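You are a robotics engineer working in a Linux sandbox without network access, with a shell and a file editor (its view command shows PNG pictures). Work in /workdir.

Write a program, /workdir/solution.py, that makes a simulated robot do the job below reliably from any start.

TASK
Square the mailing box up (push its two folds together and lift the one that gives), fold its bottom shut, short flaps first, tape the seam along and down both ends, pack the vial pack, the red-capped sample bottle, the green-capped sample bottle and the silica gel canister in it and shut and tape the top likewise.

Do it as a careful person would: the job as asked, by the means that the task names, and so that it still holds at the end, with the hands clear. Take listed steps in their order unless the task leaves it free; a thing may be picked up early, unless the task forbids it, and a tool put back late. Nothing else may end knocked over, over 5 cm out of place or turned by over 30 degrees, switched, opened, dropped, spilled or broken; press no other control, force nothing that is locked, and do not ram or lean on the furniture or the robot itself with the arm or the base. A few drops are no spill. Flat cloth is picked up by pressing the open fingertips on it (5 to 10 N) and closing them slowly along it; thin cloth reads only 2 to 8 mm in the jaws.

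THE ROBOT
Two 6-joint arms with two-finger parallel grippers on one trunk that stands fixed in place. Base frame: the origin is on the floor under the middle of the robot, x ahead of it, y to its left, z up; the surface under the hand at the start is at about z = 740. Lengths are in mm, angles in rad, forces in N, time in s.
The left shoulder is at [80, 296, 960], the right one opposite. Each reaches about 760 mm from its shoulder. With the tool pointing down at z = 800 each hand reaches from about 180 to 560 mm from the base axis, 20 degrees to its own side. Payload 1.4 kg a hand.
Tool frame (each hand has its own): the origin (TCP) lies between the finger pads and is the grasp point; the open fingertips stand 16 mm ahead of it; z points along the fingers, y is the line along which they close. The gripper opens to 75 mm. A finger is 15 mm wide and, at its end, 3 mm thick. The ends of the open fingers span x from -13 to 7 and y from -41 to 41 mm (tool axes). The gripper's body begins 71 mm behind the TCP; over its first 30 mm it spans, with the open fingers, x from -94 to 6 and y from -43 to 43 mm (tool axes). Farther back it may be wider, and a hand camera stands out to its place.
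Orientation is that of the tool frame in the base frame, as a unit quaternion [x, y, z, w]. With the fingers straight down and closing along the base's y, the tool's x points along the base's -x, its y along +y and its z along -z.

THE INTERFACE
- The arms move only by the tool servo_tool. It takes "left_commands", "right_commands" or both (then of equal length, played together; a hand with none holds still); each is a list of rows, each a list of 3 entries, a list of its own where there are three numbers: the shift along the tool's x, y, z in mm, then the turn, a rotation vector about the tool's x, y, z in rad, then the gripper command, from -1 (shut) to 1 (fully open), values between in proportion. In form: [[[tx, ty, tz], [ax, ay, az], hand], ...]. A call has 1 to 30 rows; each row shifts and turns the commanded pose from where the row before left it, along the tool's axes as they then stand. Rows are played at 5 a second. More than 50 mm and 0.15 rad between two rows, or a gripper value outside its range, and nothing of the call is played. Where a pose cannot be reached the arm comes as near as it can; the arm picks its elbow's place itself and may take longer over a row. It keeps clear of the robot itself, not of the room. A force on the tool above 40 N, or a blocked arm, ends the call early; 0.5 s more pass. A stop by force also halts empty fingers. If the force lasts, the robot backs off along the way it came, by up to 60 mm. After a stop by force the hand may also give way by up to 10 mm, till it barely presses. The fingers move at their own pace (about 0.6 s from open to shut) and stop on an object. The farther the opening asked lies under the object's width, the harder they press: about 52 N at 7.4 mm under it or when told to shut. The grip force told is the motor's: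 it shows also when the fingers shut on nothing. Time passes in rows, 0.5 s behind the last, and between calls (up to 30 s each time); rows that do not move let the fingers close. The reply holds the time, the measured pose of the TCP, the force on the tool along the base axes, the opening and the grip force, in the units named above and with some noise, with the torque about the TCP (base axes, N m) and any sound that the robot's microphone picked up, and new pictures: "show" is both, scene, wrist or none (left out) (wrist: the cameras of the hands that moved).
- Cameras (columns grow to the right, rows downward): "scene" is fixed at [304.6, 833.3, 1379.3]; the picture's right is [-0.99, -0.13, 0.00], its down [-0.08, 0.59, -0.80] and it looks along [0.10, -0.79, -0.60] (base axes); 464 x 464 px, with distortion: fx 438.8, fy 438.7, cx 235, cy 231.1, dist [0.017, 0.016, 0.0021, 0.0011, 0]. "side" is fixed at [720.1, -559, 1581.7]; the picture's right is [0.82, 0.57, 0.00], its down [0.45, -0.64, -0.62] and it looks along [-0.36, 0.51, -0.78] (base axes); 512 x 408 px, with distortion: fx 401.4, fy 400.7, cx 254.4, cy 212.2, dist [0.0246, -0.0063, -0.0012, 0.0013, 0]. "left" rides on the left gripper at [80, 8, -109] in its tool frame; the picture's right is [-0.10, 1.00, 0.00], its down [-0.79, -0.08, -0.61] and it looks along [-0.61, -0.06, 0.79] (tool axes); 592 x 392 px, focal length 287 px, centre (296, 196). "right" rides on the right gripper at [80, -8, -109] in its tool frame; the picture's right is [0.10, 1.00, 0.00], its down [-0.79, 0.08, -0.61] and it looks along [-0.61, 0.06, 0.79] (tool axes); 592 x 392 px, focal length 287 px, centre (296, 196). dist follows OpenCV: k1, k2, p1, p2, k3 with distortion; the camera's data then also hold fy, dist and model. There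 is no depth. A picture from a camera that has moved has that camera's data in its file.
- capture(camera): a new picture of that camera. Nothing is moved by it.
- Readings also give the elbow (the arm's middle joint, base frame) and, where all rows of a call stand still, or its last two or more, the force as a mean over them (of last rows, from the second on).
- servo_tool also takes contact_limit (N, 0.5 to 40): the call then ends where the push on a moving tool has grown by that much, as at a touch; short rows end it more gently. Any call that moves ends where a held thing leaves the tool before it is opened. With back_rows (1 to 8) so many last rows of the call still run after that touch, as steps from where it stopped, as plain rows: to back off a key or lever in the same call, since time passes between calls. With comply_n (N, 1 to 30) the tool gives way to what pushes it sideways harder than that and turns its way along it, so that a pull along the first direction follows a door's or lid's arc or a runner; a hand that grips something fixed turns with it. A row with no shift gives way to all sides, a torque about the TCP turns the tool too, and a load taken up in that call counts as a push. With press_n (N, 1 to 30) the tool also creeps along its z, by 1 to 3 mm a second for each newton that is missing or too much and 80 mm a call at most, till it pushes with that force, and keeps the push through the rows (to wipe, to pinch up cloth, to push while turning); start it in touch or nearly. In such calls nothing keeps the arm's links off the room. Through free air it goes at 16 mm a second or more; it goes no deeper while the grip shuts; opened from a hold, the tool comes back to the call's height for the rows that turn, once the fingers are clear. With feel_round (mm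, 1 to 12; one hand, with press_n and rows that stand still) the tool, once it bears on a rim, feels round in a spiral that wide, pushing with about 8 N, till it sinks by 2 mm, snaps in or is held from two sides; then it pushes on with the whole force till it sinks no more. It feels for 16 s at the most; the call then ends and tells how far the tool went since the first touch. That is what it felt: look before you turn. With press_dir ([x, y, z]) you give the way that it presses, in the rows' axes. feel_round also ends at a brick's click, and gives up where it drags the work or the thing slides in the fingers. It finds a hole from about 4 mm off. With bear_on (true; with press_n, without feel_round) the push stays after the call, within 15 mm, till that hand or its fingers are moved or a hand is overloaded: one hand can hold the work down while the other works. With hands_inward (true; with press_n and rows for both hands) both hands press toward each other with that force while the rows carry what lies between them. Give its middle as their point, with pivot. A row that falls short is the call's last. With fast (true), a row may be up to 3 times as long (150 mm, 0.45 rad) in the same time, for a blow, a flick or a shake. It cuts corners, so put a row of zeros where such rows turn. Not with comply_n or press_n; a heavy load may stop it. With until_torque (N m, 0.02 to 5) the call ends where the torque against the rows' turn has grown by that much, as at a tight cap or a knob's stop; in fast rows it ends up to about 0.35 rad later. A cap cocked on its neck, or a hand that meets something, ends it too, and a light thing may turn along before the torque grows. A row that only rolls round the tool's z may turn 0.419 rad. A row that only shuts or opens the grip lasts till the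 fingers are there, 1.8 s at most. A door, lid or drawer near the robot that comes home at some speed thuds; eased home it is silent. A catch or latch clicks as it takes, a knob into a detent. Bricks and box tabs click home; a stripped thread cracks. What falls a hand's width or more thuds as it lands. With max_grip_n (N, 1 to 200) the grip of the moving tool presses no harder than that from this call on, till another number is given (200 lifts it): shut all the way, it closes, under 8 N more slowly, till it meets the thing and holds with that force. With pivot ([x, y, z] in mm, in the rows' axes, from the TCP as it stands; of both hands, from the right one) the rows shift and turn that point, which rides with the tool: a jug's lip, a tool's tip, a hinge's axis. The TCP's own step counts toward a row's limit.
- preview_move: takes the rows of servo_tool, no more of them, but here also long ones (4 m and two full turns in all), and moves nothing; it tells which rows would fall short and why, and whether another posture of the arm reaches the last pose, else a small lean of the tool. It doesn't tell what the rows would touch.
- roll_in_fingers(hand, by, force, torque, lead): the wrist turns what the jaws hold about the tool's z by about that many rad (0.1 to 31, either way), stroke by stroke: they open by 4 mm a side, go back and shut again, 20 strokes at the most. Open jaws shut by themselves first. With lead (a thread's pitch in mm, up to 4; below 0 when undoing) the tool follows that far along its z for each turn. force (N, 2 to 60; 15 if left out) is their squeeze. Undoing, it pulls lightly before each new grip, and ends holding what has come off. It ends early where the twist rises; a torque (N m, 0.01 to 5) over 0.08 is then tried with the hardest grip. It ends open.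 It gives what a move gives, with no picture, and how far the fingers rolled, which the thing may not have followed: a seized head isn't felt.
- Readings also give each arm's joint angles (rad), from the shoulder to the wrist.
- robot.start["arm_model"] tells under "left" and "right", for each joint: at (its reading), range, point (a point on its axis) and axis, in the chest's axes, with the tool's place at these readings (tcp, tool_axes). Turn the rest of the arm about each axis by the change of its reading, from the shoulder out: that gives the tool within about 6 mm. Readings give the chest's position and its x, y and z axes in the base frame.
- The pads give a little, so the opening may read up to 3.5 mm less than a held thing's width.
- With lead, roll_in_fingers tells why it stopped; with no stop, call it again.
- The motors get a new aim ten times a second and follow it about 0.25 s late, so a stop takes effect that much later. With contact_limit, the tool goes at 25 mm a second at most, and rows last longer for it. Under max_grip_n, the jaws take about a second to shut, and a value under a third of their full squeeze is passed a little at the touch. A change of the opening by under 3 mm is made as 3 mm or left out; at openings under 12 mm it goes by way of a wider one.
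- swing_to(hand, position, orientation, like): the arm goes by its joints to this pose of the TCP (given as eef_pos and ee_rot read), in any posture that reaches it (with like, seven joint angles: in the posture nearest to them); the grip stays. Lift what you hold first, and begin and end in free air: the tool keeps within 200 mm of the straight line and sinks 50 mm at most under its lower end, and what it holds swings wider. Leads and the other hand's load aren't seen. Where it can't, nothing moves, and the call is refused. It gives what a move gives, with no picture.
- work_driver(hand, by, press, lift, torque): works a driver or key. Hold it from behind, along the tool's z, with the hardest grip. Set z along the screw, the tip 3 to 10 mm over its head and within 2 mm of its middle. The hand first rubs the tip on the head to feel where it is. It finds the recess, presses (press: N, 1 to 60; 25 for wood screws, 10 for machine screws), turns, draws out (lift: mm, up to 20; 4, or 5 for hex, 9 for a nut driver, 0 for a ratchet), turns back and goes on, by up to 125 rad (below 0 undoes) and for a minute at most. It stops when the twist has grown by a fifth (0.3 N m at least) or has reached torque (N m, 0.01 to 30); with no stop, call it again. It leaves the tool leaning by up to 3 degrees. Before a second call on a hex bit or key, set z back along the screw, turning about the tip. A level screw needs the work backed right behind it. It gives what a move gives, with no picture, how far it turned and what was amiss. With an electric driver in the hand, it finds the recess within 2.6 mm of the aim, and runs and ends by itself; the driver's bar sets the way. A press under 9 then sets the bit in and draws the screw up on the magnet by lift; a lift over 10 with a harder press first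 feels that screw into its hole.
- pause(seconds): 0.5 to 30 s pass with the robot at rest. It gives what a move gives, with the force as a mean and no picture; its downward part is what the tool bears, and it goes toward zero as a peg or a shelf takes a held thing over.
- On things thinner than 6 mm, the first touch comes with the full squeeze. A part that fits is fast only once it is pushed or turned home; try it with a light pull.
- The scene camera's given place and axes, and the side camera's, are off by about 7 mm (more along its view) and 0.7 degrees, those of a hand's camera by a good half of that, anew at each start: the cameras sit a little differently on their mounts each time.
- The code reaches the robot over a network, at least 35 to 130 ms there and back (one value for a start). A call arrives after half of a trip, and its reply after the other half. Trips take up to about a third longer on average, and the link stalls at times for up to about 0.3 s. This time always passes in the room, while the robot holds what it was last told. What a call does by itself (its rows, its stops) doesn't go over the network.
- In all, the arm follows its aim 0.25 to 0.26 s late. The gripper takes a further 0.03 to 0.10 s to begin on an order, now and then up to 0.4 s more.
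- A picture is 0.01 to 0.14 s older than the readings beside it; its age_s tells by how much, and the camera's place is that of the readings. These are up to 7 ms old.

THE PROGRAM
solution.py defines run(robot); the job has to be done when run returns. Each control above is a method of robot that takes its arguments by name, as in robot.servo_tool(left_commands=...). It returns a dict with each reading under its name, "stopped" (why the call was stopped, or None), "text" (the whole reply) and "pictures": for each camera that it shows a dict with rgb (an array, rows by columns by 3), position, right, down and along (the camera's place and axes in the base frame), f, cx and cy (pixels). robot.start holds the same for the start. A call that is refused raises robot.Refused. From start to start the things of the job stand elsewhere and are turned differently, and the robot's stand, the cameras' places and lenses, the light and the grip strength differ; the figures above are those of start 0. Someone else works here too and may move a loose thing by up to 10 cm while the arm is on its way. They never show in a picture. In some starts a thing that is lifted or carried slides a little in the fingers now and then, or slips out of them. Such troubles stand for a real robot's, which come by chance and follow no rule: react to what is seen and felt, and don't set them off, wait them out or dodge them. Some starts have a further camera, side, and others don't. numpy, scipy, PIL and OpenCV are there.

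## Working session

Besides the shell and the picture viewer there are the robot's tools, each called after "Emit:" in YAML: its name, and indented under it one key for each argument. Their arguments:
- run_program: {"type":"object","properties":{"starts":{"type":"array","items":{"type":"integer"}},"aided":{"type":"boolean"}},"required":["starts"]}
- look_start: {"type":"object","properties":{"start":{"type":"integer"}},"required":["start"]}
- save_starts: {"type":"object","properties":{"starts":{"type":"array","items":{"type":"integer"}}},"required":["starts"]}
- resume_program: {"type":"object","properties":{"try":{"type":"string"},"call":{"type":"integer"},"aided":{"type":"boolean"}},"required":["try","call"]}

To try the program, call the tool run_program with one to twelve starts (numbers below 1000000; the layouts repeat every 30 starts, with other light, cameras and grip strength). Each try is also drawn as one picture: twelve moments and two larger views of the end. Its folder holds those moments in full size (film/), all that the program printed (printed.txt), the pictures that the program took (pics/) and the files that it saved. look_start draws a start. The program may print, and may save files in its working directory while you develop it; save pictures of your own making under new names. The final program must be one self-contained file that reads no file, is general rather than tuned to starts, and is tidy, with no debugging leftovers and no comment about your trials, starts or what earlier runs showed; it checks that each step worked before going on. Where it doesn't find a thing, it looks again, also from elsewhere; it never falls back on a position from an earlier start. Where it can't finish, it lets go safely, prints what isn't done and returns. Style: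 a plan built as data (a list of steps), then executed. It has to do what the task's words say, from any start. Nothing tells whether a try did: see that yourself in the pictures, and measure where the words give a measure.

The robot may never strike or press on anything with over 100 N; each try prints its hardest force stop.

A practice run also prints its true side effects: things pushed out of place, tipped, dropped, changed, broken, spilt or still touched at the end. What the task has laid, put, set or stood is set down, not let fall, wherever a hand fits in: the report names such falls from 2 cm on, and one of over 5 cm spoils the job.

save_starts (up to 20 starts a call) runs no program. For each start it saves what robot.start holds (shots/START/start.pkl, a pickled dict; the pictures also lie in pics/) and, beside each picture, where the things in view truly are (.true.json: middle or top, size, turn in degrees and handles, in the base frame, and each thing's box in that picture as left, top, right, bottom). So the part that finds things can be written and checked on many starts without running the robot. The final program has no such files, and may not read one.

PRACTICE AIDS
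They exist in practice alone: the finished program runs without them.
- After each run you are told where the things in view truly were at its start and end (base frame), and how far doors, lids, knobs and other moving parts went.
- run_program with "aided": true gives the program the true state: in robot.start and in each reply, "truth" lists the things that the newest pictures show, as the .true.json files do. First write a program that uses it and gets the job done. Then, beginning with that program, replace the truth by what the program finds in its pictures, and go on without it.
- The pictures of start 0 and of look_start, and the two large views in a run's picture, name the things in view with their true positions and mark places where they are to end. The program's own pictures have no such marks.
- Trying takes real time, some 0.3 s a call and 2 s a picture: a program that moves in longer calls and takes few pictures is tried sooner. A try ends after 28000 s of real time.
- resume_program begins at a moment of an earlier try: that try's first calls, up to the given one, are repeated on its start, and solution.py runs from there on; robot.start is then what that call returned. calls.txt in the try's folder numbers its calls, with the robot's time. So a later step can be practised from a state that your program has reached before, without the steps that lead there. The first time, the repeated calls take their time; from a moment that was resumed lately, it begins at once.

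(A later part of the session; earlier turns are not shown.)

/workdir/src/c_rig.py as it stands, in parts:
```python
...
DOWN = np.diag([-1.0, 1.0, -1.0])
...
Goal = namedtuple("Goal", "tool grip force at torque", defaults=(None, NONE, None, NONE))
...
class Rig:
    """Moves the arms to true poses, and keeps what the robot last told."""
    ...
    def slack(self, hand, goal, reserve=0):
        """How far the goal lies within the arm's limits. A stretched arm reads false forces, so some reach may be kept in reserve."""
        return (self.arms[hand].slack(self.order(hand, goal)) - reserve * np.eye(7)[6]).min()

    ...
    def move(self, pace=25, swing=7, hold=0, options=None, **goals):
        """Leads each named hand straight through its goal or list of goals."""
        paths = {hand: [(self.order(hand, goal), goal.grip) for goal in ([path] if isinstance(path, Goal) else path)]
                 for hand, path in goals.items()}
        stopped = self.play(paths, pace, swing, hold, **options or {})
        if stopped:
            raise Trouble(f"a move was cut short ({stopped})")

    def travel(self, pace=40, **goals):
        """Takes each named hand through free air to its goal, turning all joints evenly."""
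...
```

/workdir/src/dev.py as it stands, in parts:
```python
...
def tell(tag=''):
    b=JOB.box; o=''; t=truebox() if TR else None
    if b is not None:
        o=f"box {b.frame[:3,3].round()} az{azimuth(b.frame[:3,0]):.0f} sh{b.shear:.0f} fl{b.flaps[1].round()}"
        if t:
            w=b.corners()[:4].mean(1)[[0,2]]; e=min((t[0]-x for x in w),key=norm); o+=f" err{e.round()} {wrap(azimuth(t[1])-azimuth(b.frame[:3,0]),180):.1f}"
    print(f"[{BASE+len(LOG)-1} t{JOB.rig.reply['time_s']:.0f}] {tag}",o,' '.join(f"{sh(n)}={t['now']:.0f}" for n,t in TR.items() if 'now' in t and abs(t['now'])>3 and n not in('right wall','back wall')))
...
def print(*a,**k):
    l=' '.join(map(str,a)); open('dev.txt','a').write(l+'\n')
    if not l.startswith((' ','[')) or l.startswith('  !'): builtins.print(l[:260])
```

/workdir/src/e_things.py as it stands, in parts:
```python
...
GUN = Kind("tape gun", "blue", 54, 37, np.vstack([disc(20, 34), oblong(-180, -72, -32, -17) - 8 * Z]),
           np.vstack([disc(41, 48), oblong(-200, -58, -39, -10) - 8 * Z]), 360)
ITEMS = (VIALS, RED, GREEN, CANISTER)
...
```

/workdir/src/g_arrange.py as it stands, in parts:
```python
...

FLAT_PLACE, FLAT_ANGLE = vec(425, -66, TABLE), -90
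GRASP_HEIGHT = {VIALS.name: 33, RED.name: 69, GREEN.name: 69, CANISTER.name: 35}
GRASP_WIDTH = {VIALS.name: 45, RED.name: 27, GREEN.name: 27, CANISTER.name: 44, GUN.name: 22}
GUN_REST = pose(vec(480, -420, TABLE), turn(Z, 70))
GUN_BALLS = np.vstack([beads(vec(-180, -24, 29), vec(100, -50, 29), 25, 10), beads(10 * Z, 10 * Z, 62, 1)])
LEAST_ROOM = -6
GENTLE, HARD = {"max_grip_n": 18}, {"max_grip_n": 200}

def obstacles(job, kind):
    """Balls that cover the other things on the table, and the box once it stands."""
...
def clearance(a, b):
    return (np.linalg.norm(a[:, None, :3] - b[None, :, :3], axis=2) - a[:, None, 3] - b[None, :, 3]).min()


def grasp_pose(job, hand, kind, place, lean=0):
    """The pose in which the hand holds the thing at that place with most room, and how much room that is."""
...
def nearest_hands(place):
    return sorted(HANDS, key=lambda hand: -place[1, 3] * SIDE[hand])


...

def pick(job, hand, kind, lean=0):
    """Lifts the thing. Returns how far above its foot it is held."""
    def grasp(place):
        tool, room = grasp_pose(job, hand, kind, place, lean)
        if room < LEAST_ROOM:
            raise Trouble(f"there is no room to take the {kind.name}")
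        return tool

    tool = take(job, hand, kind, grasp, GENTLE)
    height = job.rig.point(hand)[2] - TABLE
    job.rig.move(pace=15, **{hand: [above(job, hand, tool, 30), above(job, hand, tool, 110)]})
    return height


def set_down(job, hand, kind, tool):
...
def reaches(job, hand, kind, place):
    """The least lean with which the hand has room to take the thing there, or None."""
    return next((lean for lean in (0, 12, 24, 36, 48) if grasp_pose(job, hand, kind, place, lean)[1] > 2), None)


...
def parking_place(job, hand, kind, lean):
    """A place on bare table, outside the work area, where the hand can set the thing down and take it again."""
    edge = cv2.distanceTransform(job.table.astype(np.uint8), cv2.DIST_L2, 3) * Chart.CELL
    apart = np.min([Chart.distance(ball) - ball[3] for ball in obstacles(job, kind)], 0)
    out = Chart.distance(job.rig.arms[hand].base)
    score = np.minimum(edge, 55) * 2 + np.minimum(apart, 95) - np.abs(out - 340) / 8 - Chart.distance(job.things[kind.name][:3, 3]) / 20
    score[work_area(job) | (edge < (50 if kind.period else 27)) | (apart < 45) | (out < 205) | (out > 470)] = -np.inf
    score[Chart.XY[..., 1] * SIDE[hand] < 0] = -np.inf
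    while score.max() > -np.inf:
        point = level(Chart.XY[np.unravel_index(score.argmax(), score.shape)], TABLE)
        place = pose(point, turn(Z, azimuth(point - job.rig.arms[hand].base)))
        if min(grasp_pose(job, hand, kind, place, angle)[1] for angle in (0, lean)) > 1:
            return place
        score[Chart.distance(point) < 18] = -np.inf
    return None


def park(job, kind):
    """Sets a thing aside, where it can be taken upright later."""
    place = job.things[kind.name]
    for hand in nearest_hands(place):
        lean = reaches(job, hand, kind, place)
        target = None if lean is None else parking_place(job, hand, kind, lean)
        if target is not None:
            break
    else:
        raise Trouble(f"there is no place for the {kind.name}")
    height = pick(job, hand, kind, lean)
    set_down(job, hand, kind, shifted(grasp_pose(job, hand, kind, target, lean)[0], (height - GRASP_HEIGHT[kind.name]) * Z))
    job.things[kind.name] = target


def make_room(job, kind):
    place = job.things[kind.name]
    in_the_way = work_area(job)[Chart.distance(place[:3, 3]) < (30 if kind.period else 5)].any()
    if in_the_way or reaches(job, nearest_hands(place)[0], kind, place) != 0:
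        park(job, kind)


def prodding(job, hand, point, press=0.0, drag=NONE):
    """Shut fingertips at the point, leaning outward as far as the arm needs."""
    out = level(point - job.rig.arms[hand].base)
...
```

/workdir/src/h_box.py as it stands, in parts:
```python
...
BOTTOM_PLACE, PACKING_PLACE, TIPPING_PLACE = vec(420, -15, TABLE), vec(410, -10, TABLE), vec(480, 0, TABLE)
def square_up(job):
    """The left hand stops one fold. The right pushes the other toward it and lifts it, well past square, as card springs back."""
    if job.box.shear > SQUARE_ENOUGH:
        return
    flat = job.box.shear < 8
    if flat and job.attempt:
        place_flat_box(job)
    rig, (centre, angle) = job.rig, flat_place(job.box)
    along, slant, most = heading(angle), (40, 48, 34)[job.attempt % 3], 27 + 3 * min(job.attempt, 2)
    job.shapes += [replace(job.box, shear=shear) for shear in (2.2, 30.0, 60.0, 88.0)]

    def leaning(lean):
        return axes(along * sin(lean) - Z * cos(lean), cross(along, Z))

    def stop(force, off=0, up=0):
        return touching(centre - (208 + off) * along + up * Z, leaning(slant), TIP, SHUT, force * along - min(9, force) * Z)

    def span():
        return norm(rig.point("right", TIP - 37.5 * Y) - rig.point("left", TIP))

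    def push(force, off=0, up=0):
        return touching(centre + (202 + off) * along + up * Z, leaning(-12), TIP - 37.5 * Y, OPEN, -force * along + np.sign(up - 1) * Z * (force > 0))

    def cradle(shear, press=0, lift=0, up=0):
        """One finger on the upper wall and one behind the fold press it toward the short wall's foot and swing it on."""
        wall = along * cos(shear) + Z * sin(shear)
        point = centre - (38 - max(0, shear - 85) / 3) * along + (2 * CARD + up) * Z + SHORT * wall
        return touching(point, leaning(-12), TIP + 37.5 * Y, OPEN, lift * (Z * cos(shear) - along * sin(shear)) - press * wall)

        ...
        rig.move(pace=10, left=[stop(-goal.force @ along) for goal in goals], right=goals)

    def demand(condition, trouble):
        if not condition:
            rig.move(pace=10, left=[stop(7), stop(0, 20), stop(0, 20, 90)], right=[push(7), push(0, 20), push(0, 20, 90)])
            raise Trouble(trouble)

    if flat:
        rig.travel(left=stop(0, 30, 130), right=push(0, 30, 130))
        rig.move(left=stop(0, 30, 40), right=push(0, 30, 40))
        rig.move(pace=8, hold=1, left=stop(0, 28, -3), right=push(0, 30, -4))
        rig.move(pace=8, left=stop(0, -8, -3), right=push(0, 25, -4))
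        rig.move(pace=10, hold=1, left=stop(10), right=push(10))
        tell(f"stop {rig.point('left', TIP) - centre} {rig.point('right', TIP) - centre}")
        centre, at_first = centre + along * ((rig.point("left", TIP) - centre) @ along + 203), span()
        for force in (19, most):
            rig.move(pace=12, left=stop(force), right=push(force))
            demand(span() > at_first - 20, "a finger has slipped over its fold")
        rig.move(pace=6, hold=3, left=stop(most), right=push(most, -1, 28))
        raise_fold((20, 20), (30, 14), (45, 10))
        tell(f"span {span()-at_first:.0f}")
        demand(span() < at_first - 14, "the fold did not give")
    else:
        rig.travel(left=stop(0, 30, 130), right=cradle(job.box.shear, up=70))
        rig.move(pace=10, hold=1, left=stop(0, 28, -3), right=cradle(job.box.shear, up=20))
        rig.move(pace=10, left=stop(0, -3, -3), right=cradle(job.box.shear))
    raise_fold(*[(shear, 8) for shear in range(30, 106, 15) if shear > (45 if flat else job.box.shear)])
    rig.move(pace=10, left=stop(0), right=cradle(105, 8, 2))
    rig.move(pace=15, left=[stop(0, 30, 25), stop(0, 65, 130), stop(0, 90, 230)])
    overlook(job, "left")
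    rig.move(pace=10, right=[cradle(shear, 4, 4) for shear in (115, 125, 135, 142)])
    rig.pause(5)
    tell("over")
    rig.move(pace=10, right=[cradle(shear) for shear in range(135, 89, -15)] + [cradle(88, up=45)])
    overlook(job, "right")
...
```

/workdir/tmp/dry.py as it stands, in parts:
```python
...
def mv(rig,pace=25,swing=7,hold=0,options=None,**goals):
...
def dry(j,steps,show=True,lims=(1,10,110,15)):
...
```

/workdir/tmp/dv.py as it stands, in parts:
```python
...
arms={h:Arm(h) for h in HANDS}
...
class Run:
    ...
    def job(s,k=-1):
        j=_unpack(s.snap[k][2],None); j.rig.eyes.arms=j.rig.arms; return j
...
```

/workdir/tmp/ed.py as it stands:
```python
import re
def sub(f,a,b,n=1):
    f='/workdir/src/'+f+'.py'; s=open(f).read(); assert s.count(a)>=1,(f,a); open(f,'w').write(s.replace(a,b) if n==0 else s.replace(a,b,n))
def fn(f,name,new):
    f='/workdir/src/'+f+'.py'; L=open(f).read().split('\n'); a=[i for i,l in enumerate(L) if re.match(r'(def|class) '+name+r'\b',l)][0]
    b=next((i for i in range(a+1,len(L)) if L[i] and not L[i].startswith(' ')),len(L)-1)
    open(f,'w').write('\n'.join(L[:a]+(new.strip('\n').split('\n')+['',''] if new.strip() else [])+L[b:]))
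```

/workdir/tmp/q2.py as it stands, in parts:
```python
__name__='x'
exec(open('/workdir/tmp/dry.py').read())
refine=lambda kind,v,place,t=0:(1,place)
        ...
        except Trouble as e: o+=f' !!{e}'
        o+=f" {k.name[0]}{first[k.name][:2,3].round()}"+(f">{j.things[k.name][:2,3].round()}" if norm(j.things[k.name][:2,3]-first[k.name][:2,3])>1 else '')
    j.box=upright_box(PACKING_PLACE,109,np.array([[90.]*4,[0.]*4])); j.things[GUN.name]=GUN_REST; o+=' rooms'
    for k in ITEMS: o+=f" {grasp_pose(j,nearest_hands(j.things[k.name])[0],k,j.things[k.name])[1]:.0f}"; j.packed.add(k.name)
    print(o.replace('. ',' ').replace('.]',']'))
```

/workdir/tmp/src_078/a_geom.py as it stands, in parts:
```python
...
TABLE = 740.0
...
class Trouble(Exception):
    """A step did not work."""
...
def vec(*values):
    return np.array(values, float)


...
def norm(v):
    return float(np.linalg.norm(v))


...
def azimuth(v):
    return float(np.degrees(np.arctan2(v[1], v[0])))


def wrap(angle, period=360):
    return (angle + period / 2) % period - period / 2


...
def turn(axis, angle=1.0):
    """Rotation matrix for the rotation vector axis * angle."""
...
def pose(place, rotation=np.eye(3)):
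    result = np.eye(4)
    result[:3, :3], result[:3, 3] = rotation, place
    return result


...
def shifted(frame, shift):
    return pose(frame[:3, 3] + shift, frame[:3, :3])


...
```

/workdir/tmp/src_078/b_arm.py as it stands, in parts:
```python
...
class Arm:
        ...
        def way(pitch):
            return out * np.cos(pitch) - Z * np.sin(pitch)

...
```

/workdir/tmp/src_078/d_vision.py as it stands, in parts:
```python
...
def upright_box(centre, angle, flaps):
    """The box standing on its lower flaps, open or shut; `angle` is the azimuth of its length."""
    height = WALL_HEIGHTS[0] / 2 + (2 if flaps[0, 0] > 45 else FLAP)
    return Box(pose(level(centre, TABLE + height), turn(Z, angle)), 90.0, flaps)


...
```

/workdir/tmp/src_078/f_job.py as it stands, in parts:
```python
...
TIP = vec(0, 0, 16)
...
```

```bash
cd /workdir && python3 - <<'E'
exec(open('/workdir/tmp/ed.py').read())
sub('h_box','''        rig.travel(left=stop(0, 30, 130), right=push(0, 30, 130))
        rig.move(left=stop(0, 30, 40), right=push(0, 30, 40))
        rig.move(pace=8, hold=1, left=stop(0, 28, -3), right=push(0, 30, -4))
        rig.move(pace=8, left=stop(0, -8, -3), right=push(0, 25, -4))
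        rig.move(pace=10, hold=1, left=stop(10), right=push(10))
        tell(f"stop {rig.point('left', TIP) - centre} {rig.point('right', TIP) - centre}")
        centre, at_first = centre + along * ((rig.point("left", TIP) - centre) @ along + 203), span()
        for force in (19, most):
''','''        rig.travel(left=stop(0, 15, 130), right=push(0, 25, 130))
        rig.move(left=stop(0, 15, 40), right=push(0, 25, 40))
        rig.move(pace=8, hold=1, left=stop(0, 15, -8), right=push(0, 25, -4))
        rig.move(pace=8, hold=1, right=push(5, -15))
        tell(f"stop {rig.point('left', TIP) - centre} {rig.point('right', TIP) - centre}")
        centre, at_first = centre + along * ((rig.point("left", TIP) - centre) @ along + 203), span()
        for force in (10, 19, most):
''')
sub('h_box','''        rig.travel(left=stop(0, 30, 130), right=cradle(job.box.shear, up=70))
        rig.move(pace=10, hold=1, left=stop(0, 28, -3), right=cradle(job.box.shear, up=20))
        rig.move(pace=10, left=stop(0, -3, -3), right=cradle(job.box.shear))
''','''        rig.travel(left=stop(0, 15, 130), right=cradle(job.box.shear, up=70))
        rig.move(pace=10, hold=1, left=stop(0, 15, -8), right=[cradle(job.box.shear, up=20), cradle(job.box.shear)])
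        centre = centre - 18 * along
''')
sub('h_box','27 + 3 * min(job.attempt, 2)','27 + 3 * min(job.attempt, 1)')
sub('g_arrange','vec(425, -66, TABLE), -90','vec(425, -80, TABLE), -90')
fn('g_arrange','grasp_pose','''def grasp_pose(job, hand, kind, place, lean=UPRIGHT):
    """The pose in which the hand holds the thing at that place with most room, and how much room that is."""
    rig, point, others = job.rig, place[:3, 3] + GRASP_HEIGHT[kind.name] * Z, obstacles(job, kind)
    outward = azimuth(point - rig.arms[hand].base)
    angles = azimuth(place[:3, 0]) + vec(0, 180) if kind.period else outward + np.arange(-100, 101, 10)

    def room(tool):
        balls = rig.arms[hand].balls(tool, GRASP_WIDTH[kind.name] + 24)
        column = np.hypot(*(balls[-34:, :2] - rig.arms[hand].base[:2]).T) - balls[-34:, 3] - 85
        least = min(3 * rig.slack(hand, Goal(tool), 11), clearance(balls, others) + 4, column.min(), 25)
        return least - abs(wrap(azimuth(-tool[:3, 0]) - outward)) / 50

    tool = max((pose(point, turn(Z, angle) @ turn(Y, -lean.pitch) @ turn(X, lean.roll) @ DOWN) for angle in angles), key=room)
    return tool, room(tool)
''')
sub('g_arrange','''LEAST_ROOM = -6
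''','''LEAST_ROOM = -7
Lean = namedtuple("Lean", "pitch roll")
Lean.__doc__ = "Pitch leans the fingers along their faces; roll leans them sideways, so that a flat-sided thing tilts with them."
UPRIGHT = Lean(0, 0)
''')
sub('g_arrange','def pick(job, hand, kind, lean=0):','def pick(job, hand, kind, lean=UPRIGHT):')
fn('g_arrange','reaches','''def best_lean(job, hand, kind, place):
    """The least lean with which the hand has room to take the thing there, or None."""
    leans = [Lean(pitch, roll) for pitch in range(0, 49, 12) for roll in (range(-30, 31, 10) if kind.period else [0])]
    rooms = {lean: grasp_pose(job, hand, kind, place, lean)[1] for lean in leans}
    lean = max(leans, key=lambda lean: min(rooms[lean], 2) - lean.pitch / 30 - abs(lean.roll) / 15)
    return lean if rooms[lean] > LEAST_ROOM + 2 else None
''')
sub('g_arrange','for angle in (0, lean)) > 1','for angle in (UPRIGHT, lean)) > 1')
fn('g_arrange','park','''def park(job, kind):
    """Sets a thing aside, where it can be taken upright later. Returns whether there was a way to."""
    place = job.things[kind.name]
    for hand in nearest_hands(place):
        lean = best_lean(job, hand, kind, place)
        target = lean and parking_place(job, hand, kind, lean._replace(roll=0))
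        if target is not None:
            height = pick(job, hand, kind, lean)
            tool = grasp_pose(job, hand, kind, target, lean._replace(roll=0))[0]
            set_down(job, hand, kind, shifted(tool, (height - GRASP_HEIGHT[kind.name]) * Z))
            job.things[kind.name] = target
            return True
    return False


def set_aside(job, kind):
    """Parks a thing, and before it as many of its neighbours as stand in the hand's way."""
    neighbours = [other for other in ITEMS if other.name in job.others(kind)]
    neighbours.sort(key=lambda other: norm(job.things[other.name] - job.things[kind.name])[:3, 3]) if 0 else None
    while not park(job, kind):
        if not neighbours:
            raise Trouble(f"there is no way to set the {kind.name} aside")
        park(job, neighbours.pop(0))
''')
sub('g_arrange','''    neighbours.sort(key=lambda other: norm(job.things[other.name] - job.things[kind.name])[:3, 3]) if 0 else None
''','''    neighbours.sort(key=lambda other: norm(job.things[other.name][:3, 3] - job.things[kind.name][:3, 3]))
''')
sub('g_arrange','''    if in_the_way or reaches(job, nearest_hands(place)[0], kind, place) != 0:
        park(job, kind)''','''    if in_the_way or grasp_pose(job, nearest_hands(place)[0], kind, place)[1] < 0:
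        set_aside(job, kind)''')
sub('k_pack','''            park(job, kind)''','''            set_aside(job, kind)''')
E
cat > tmp/q3.py <<'E'
__name__='x'
exec(open('/workdir/tmp/dry.py').read())
refine=lambda kind,v,place,t=0:(1,place)
Rig.settle=lambda s,*a,**g:mv(s,**g); Rig.move_on=lambda s,h,a,b,p:mv(s,**{h:Goal(b)})
for r in sys.argv[1:]:
    r,*k0=r.split('@'); R=Run(r); j=R.job(int(k0[0]) if k0 else 1); j.packed=set(); j.attempt=0; o=r; first=dict(j.things); t0=time.process_time()
    for k in ITEMS:
        o+=f" {k.name[0]}{j.things[k.name][:2,3].round()}{tuple(best_lean(j,nearest_hands(j.things[k.name])[0],k,j.things[k.name]) or ())}"
        try: make_room(j,k)
        except Trouble as e: o+=f' !!{e}'
        o+=(f">{j.things[k.name][:2,3].round()}" if norm(j.things[k.name][:2,3]-first[k.name][:2,3])>1 else '')
    j.box=upright_box(PACKING_PLACE,109,np.array([[90.]*4,[0.]*4])); j.things[GUN.name]=GUN_REST; o+=' rooms'
    for k in ITEMS: o+=f" {grasp_pose(j,nearest_hands(j.things[k.name])[0],k,j.things[k.name])[1]:.0f}"; j.packed.add(k.name)
    print(o.replace('. ',' ').replace('.]',']'),f'{time.process_time()-t0:.1f}s')
E
python3 tmp/q3.py 79:51 79:51@-2 79:57 79:57@-2 79:48 79:56 79:36 78:41 78:42
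```

```text
79:51 v[416 292](0, 0)>[390 375] r[ 480 -305](0, 0)>[ 160 -665] g[ 428 -779](36, 0)>[ 365 -645] s[597 224](24, 0)>[525 320] rooms 25 25 25 25 6.2s
79:51 v[390 375](0, 0) r[ 160 -665](0, 0) g[ 648 -750]() !!there is no way to set the green-capped sample bottle aside s[525 320](0, 0)>[525 320] rooms 25 25 -658 25 7.0s
79:57 v[599 325](0, -10)>[380 415] r[ 397 -293](0, 0)>[ 325 -570] g[489 312](0, 0)>[510 365] s[407 294](0, 0)>[475 520] rooms 25 25 25 24 6.1s
79:57 v[609 390](0, -10)>[380 415] r[ 397 -293](0, 0)>[ 325 -570] g[489 312](0, 0)>[510 365] s[407 294](0, 0)>[475 520] rooms 25 25 25 24 6.7s
79:48 v[540 306](12, 0)>[400 345] r[ 424 -270](0, 0)>[ 325 -515] g[662 296](36, 0)>[360 465] s[442 225](0, 0)>[275 275] rooms 25 25 25 25 7.4s
79:56 v[538 134](12, 0)>[390 380] r[ 299 -371](0, 0)>[ 355 -470] g[582  44](36, 0)>[525 365] s[455 272](0, 0)>[310 275] rooms 25 25 24 25 6.6s
79:36 v[342 399](0, 0) r[ 447 -243](0, 0)>[ 335 -500] g[434 372](0, 0) s[578 292](0, 0) rooms 24 25 25 13 3.2s
78:41 v[595 191](24, 0)>[400 325] r[ 410 -350](0, 0)>[ 365 -390] g[635  80](36, 0)>[500 420] s[368 203](0, 0)>[375 425] rooms 25 25 25 25 5.6s
78:42 v[477 270](0, 0)>[400 330] r[ 600 -322](24, 0)>[ 365 -370] g[620 254](24, 0)>[370 455] s[580 179](24, 0)>[485 440] rooms 25 25 25 25 5.8s
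```

```bash
cd /workdir; ls; wc -l src/*.py; cat bd
```

```text
__pycache__
bd
col.py
exp
kin.py
lg
lib.py
lib_old.py
mk
mont.py
pic
pics
runs
shots
solution.py
src
start0
tmp
vis.py
  123 src/a_geom.py
  101 src/b_arm.py
  186 src/c_rig.py
  307 src/d_vision.py
  112 src/dev.py
  116 src/e_things.py
  114 src/f_job.py
  252 src/g_arrange.py
  178 src/h_box.py
  133 src/i_flaps.py
  260 src/j_tape.py
   64 src/k_pack.py
   81 src/z_plan.py
 2027 total
#!/usr/bin/env python3
"""bd [final] [run=N[:start] from=namepart|end[#k]] [as=step] [upto=namepart] [x=file only=fn]"""
import sys,glob,pickle,base64,py_compile
A=dict(a.split('=',1) if '=' in a else (a,1) for a in sys.argv[1:])
s=''.join(open(f).read() for f in sorted(glob.glob('/workdir/src/?_*.py')))
if 'final' not in A:
    s+=open('/workdir/src/dev.py').read()
    if 'x' in A: s+=open(A['x']).read()
    if 'only' in A: s+=f"\nONLY={A['only']!r}\n"
    if 'upto' in A: s+=f"\nUPTO={A['upto']!r}\n"
    if 'run' in A:
        r,*st=A['run'].split(':'); d=glob.glob(f"/workdir/runs/{int(r):03d}_"+(f"start{st[0]}" if st else "*"))[0]; L=pickle.load(open(d+'/log.pkl','rb')); f,*k=A['from'].split('#')
        n,name,st,tr=L['snap'][-1] if f=='end' else [x for x in L['snap'] if x[1] and f in x[1]][int(k[0]) if k else 0]
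        name=A.get('as',name)
        print('resume',d.split('/')[-1],n,name,'|',open(d+'/calls.txt').read().split('\n')[n-1][:80])
        s+=f"\nRESUME={base64.b64encode(pickle.dumps((name,st,tr)))!r}\nBASE={n}\n"
open('/workdir/solution.py','w').write(s); py_compile.compile('/workdir/solution.py',doraise=True)
```

```bash
cd /workdir; cat src/e_things.py src/f_job.py
```

```text
# ---------------------------------------------------------------- the loose things

def disc(*radii):
    return np.array([r * heading(a + r) for r in radii for a in range(0, 360, 20)])


def oblong(x0, x1, y0, y1):
    """Points round a rectangle."""
    xs, ys = np.linspace(x0, x1, 14), np.linspace(y0, y1, 5)
    return np.array([(x, y, 0) for x in xs for y in (y0, y1)] + [(x, y, 0) for x in (x0, x1) for y in ys])


@dataclass(frozen=True)
class Kind:
    """What a thing looks like from above: points on its top that have its colour, and points round it that have not."""
    name: str
    colour: str
    height: float
    radius: float
    inside: np.ndarray
    outside: np.ndarray
    period: float = 0.0


VIALS = Kind("vial pack", "white", 38, 19, np.vstack([oblong(-36, 36, -15, 18), oblong(-30, 30, -12, 2)]),
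             np.vstack([oblong(-42, 42, -21, 24), oblong(-50, 50, -28, 31)]), 180)
RED = Kind("red-capped sample bottle", "red", 70, 13, disc(5, 11), disc(16, 22))
GREEN = Kind("green-capped sample bottle", "green", 70, 13, disc(5, 11), disc(16, 22))
CANISTER = Kind("silica gel canister", "white", 42, 22, disc(10, 20), disc(25, 33))
GUN = Kind("tape gun", "blue", 54, 37, np.vstack([disc(20, 34), oblong(-180, -72, -32, -17) - 8 * Z]),
           np.vstack([disc(41, 48), oblong(-200, -58, -39, -10) - 8 * Z]), 360)
ITEMS = (VIALS, RED, GREEN, CANISTER)


def colours(view):
    """Masks of the colours that tell the things apart, judged against the table's own blue and its brightness near by."""
    red, green, blue = np.moveaxis(view.colour + 6, 2, 0)
    cool = np.log(blue / red)
    laid, seen = Chart.lay(view, np.dstack([cool, green]), TABLE)
    laid = laid[seen & (laid[..., 0] > -0.03) & (np.abs(Chart.XY - vec(470, 0)) < vec(140, 480)).all(-1)]
    tint, light = np.median(laid, 0) if len(laid) > 20 else (0.22, 110)
    cool -= tint
    glaring = np.minimum(red, blue) > 228
    table = ((np.abs(cool + 0.01) < 0.16) * ~glaring * view.free).astype(np.float32)
    near = (cv2.blur(green * table, (101, 101)) + 0.02 * light) / (cv2.blur(table, (101, 101)) + 0.02)
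    masks = {"red": (red > 1.45 * green) & (green ** 3 < red * blue ** 2),
             "green": (green > 1.25 * red) & (green > 1.12 * blue),
             "white": glaring | (np.abs(cool + 0.35) < 0.17) & (green > 0.9 * np.minimum(light, near)) & (red < 1.2 * green) & (green < 1.15 * red),
             "blue": (cool > 0.24) & (blue > green),
             "table": table}
    return {name: mask.astype(np.float32) for name, mask in masks.items()}


def colour_mask(view, name):
    view.masks = view.masks or colours(view)
    return view.masks[name]


def match(kind, views, places):
    """How well the thing fits the pictures at each place (x, y, angle): 1 at best."""
    points = np.vstack([kind.inside, kind.outside])
    c, s = cos(places[:, 2:]), sin(places[:, 2:])
    world = np.stack([places[:, :1] + c * points[:, 0] - s * points[:, 1], places[:, 1:2] + s * points[:, 0] + c * points[:, 1],
                      np.broadcast_to(points[:, 2] + TABLE + kind.height, (len(places), len(points)))], -1)
    total, count = np.zeros(world.shape[:2]), np.full(world.shape[:2], 1e-6)
    for view in views:
        middle = world[len(world) // 2].mean(0)
        if view.sees(middle + disc(0, 25)).mean() > 0.3:
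            pixels, ray = view.project(world), view.frame[:3, 3] - middle
            weight = view.sample(view.free, pixels) * unit(ray)[2] ** 2 / norm(ray)
            total, count = total + weight * view.sample(colour_mask(view, kind.colour), pixels), count + weight
    share = np.where(count > 1e-4, total / count, 0.5)
    return share[:, :len(kind.inside)].mean(1) - share[:, len(kind.inside):].mean(1)


def refine(kind, views, near, turns=(0,)):
    """The best fit of the thing close to a pose, and the pose that has it."""
    place = vec(*near[:2, 3], azimuth(near[:3, 0]))
    for step, turns in ((4, turns), (2, np.arange(-6, 7, 1.5)), (1, np.arange(-2, 2.1, 0.5))):
        shifts = np.arange(-3, 4) * step
        places = place + np.stack(np.meshgrid(shifts, shifts, turns if kind.period else [0]), -1).reshape(-1, 3)
        fits = match(kind, views, places)
        place = places[fits > fits.max() - 0.01].mean(0) if step < 4 else places[fits.argmax()]
    return fits.max(), pose(level(place, TABLE), turn(Z, place[2]))


def spot(kind, views, near=None, radius=140, taken=()):
    """The pose on the table of a thing that the views show, or None."""
    evidence, count = 0, 0.3
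    for view in views:
        mask, seen = Chart.lay(view, colour_mask(view, kind.colour), TABLE + kind.height)
        evidence, count = evidence + mask * seen, count + seen
    offsets = np.hypot(*np.mgrid[-12:13, -12:13]) * Chart.CELL
    core, ring = offsets < kind.radius, (offsets > kind.radius + 6) & (offsets < kind.radius + 22)
    scores = cv2.filter2D(evidence / count, -1, core / core.sum() - ring / ring.sum())
    if near is not None:
        scores[Chart.distance(near) > radius] = 0
    for place in taken:
        scores[Chart.distance(place) < 35] = 0
    fits = [(0.5, None)]
    while len(fits) < 6 and scores.max() > 0.15:
        point = level(Chart.XY[np.unravel_index(scores.argmax(), scores.shape)])
        scores[Chart.distance(point) < 30] = 0
        fits.append(refine(kind, views, pose(point), np.arange(-kind.period / 2, kind.period / 2 + 1, 5)))
    return max(fits, key=lambda fit: fit[0])[1]


def bare_table(views):
    """The cells of the chart where the pictures show the table top."""
    votes, count = 0, 0
    for view in views:
        mask, seen = Chart.lay(view, colour_mask(view, "table"), TABLE)
        votes, count = votes + mask * seen, count + seen
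    return cv2.medianBlur((votes > 0.34 * count + 0.1).astype(np.uint8), 5) > 0


# ---------------------------------------------------------------- the job's state, and looking

VIEWPOINTS = [(270, 220, 1000, 90), (510, 220, 1000, 120), (450, 160, 1060, -90), (270, 400, 1060, -90), (270, 160, 1000, -60)]
TIP = vec(0, 0, 16)


class Job:
    """What is known so far. `shapes` are other states that the box may be in during the present step."""

    def __init__(self, robot):
        self.rig = Rig(robot)
        self.box = self.table = self.gun_home = self.gun_in_hand = None
        self.things, self.packed, self.loads = {}, set(), {}
        self.shapes, self.attempt = [], 0
        self.trim, self.lane = np.zeros(4), 0.0

    def others(self, kind):
        """The places of all other things that stand on the table."""
        return {name: place for name, place in self.things.items() if name != kind.name and name not in self.packed}


def mirrored(hand, x, y, z):
    """A place given for the left hand, or its mirror image for the right."""
    return vec(x, y * SIDE[hand], z)


def overlook(job, *hands):
    """Takes the hands up and back to where their cameras see the box."""
    target = vec(430, 0, TABLE) if job.box is None else level(job.box.middle, job.box.corners()[..., 2].mean())
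    job.rig.travel(**{hand: gazing(hand, mirrored(hand, 200, 290, 1170), target)._replace(grip=OPEN) for hand in hands})


def sure(fit, loose):
    limits = np.r_[2.2, 2.2, 4, 2, 2, 0.9, 3, np.full(8, np.inf)]
    return fit.share > max(0.66, 0.84 - 0.04 * len(fit.counts)) and fit.counts[:, 0].sum() > 60 and (fit.doubt < np.maximum(limits, 0.05 * loose)).all()


def search(job, views, loose):
    """Fits the box as it is expected; failing that, in the other shapes that it may have and in places round about."""
    eyes = job.rig.eyes
    fit = eyes.fit(views, job.box, loose)
    if fit.share < 0.8:
        starts = [job.box.changed(np.r_[far * heading(way), 0, 0, 20 * (-1) ** (way // 45) * (far < 60), np.zeros(9)])
                  for far in (45, 95) for way in range(0, 360, 45)]
        rough = max((eyes.fit(views, start, loose * 1.5, (30, 20, 12, 6)) for start in [*job.shapes, *starts]), key=lambda f: f.share)
        fit = max(fit, eyes.fit(views, rough.box, loose, (10, 6, 4, 3)), key=lambda f: f.share)
    return fit


def look(job, loose, free=HANDS):
    """Finds the box again, with one camera after another until that is sure; the free hands may move for it."""
    rig, views = job.rig, []
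    for moved in ((), free):
        if moved:
            overlook(job, *moved)
        worth = {}
        for name in moved or (*HANDS, *rig.fixed):
            outlook = rig.outlook(name)
            worth[name] = len(outlook.rim(job.box.corners())[0]) * (norm(outlook.frame[:3, 3] - job.box.middle) > 230)
        for name in sorted((name for name in worth if worth[name] > 30), key=worth.get, reverse=True):
            views.append(rig.view(name))
            fit = search(job, views, loose)
            if sure(fit, loose):
                job.box = fit.box
                return views
    raise Trouble("the box is not where it should be")


def inspect(job, loose):
    """Finds the box again. Returns pictures of it from both hands, and any others that this took."""
    views = look(job, loose)
    return views + [job.rig.view(hand) for hand in HANDS if hand not in [view.name for view in views]]


def survey(job):
    """Finds the flat box, and learns the arms' and cameras' errors from pictures of it. Then finds the other things."""
    rig = job.rig
    overlook(job, *HANDS)
    views = [rig.view(name) for name in (*rig.fixed, *HANDS)]
    box = rig.eyes.fit(views, spot_flat_box(views), looseness(25, 6), (40, 24, 16, 10, 6, 4)).box
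    box = right_way_round(views, box)
    target = np.clip(flat_place(box)[0], vec(380, -90, 0), vec(500, 90, TABLE))
    for x, y, z, roll in VIEWPOINTS:
        rig.travel(**{hand: gazing(hand, mirrored(hand, x, y, z), target, roll * SIDE[hand]) for hand in HANDS})
        rig.pause(0.5)
        views += [rig.view(hand) for hand in HANDS]
    rig.travel(**{hand: gazing(hand, mirrored(hand, 260, 400, 1130), mirrored(hand, 420, 440, TABLE)) for hand in HANDS})
    rig.pause(0.5)
    views += [rig.view(hand) for hand in HANDS]
    fit = rig.eyes.fit(views, box, looseness(25, 6), (40, 24, 16, 10, 6, 4, 3, 3))
    if fit.share < 0.8 or (fit.counts[:, 0] < 0.5 * fit.counts[:, 1] - 10).any():
        raise Trouble("the pictures of the flat box do not agree")
    rig.eyes.learn(fit)
    job.box, job.table, job.things = fit.box, bare_table(views), {}
    for kind in (*ITEMS, GUN):
        job.things[kind.name] = find(job, kind, views)


def find(job, kind, views, near=None):
    """Where a thing stands: by these views, or else by new ones from other places."""
    rig, others = job.rig, [place[:3, 3] for place in job.others(kind).values()]
    hands = sorted(HANDS, key=lambda hand: 0 if near is None else -near[1] * SIDE[hand])
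    stations = [(hand, x, y) for hand in hands for x, y in ((400, 330), (540, 150), (300, 130), (520, 480))]
    while True:
        place = spot(kind, views, near, taken=others)
        if place is not None:
            return place
        if not stations:
            raise Trouble(f"the {kind.name} is not in sight")
        hand, x, y = stations.pop(0)
        rig.travel(**{hand: gazing(hand, mirrored(hand, 170 + 0.3 * x, 130 + 0.6 * y, 1170), mirrored(hand, x, y, TABLE))})
        views, near = [rig.view(hand)], None
```

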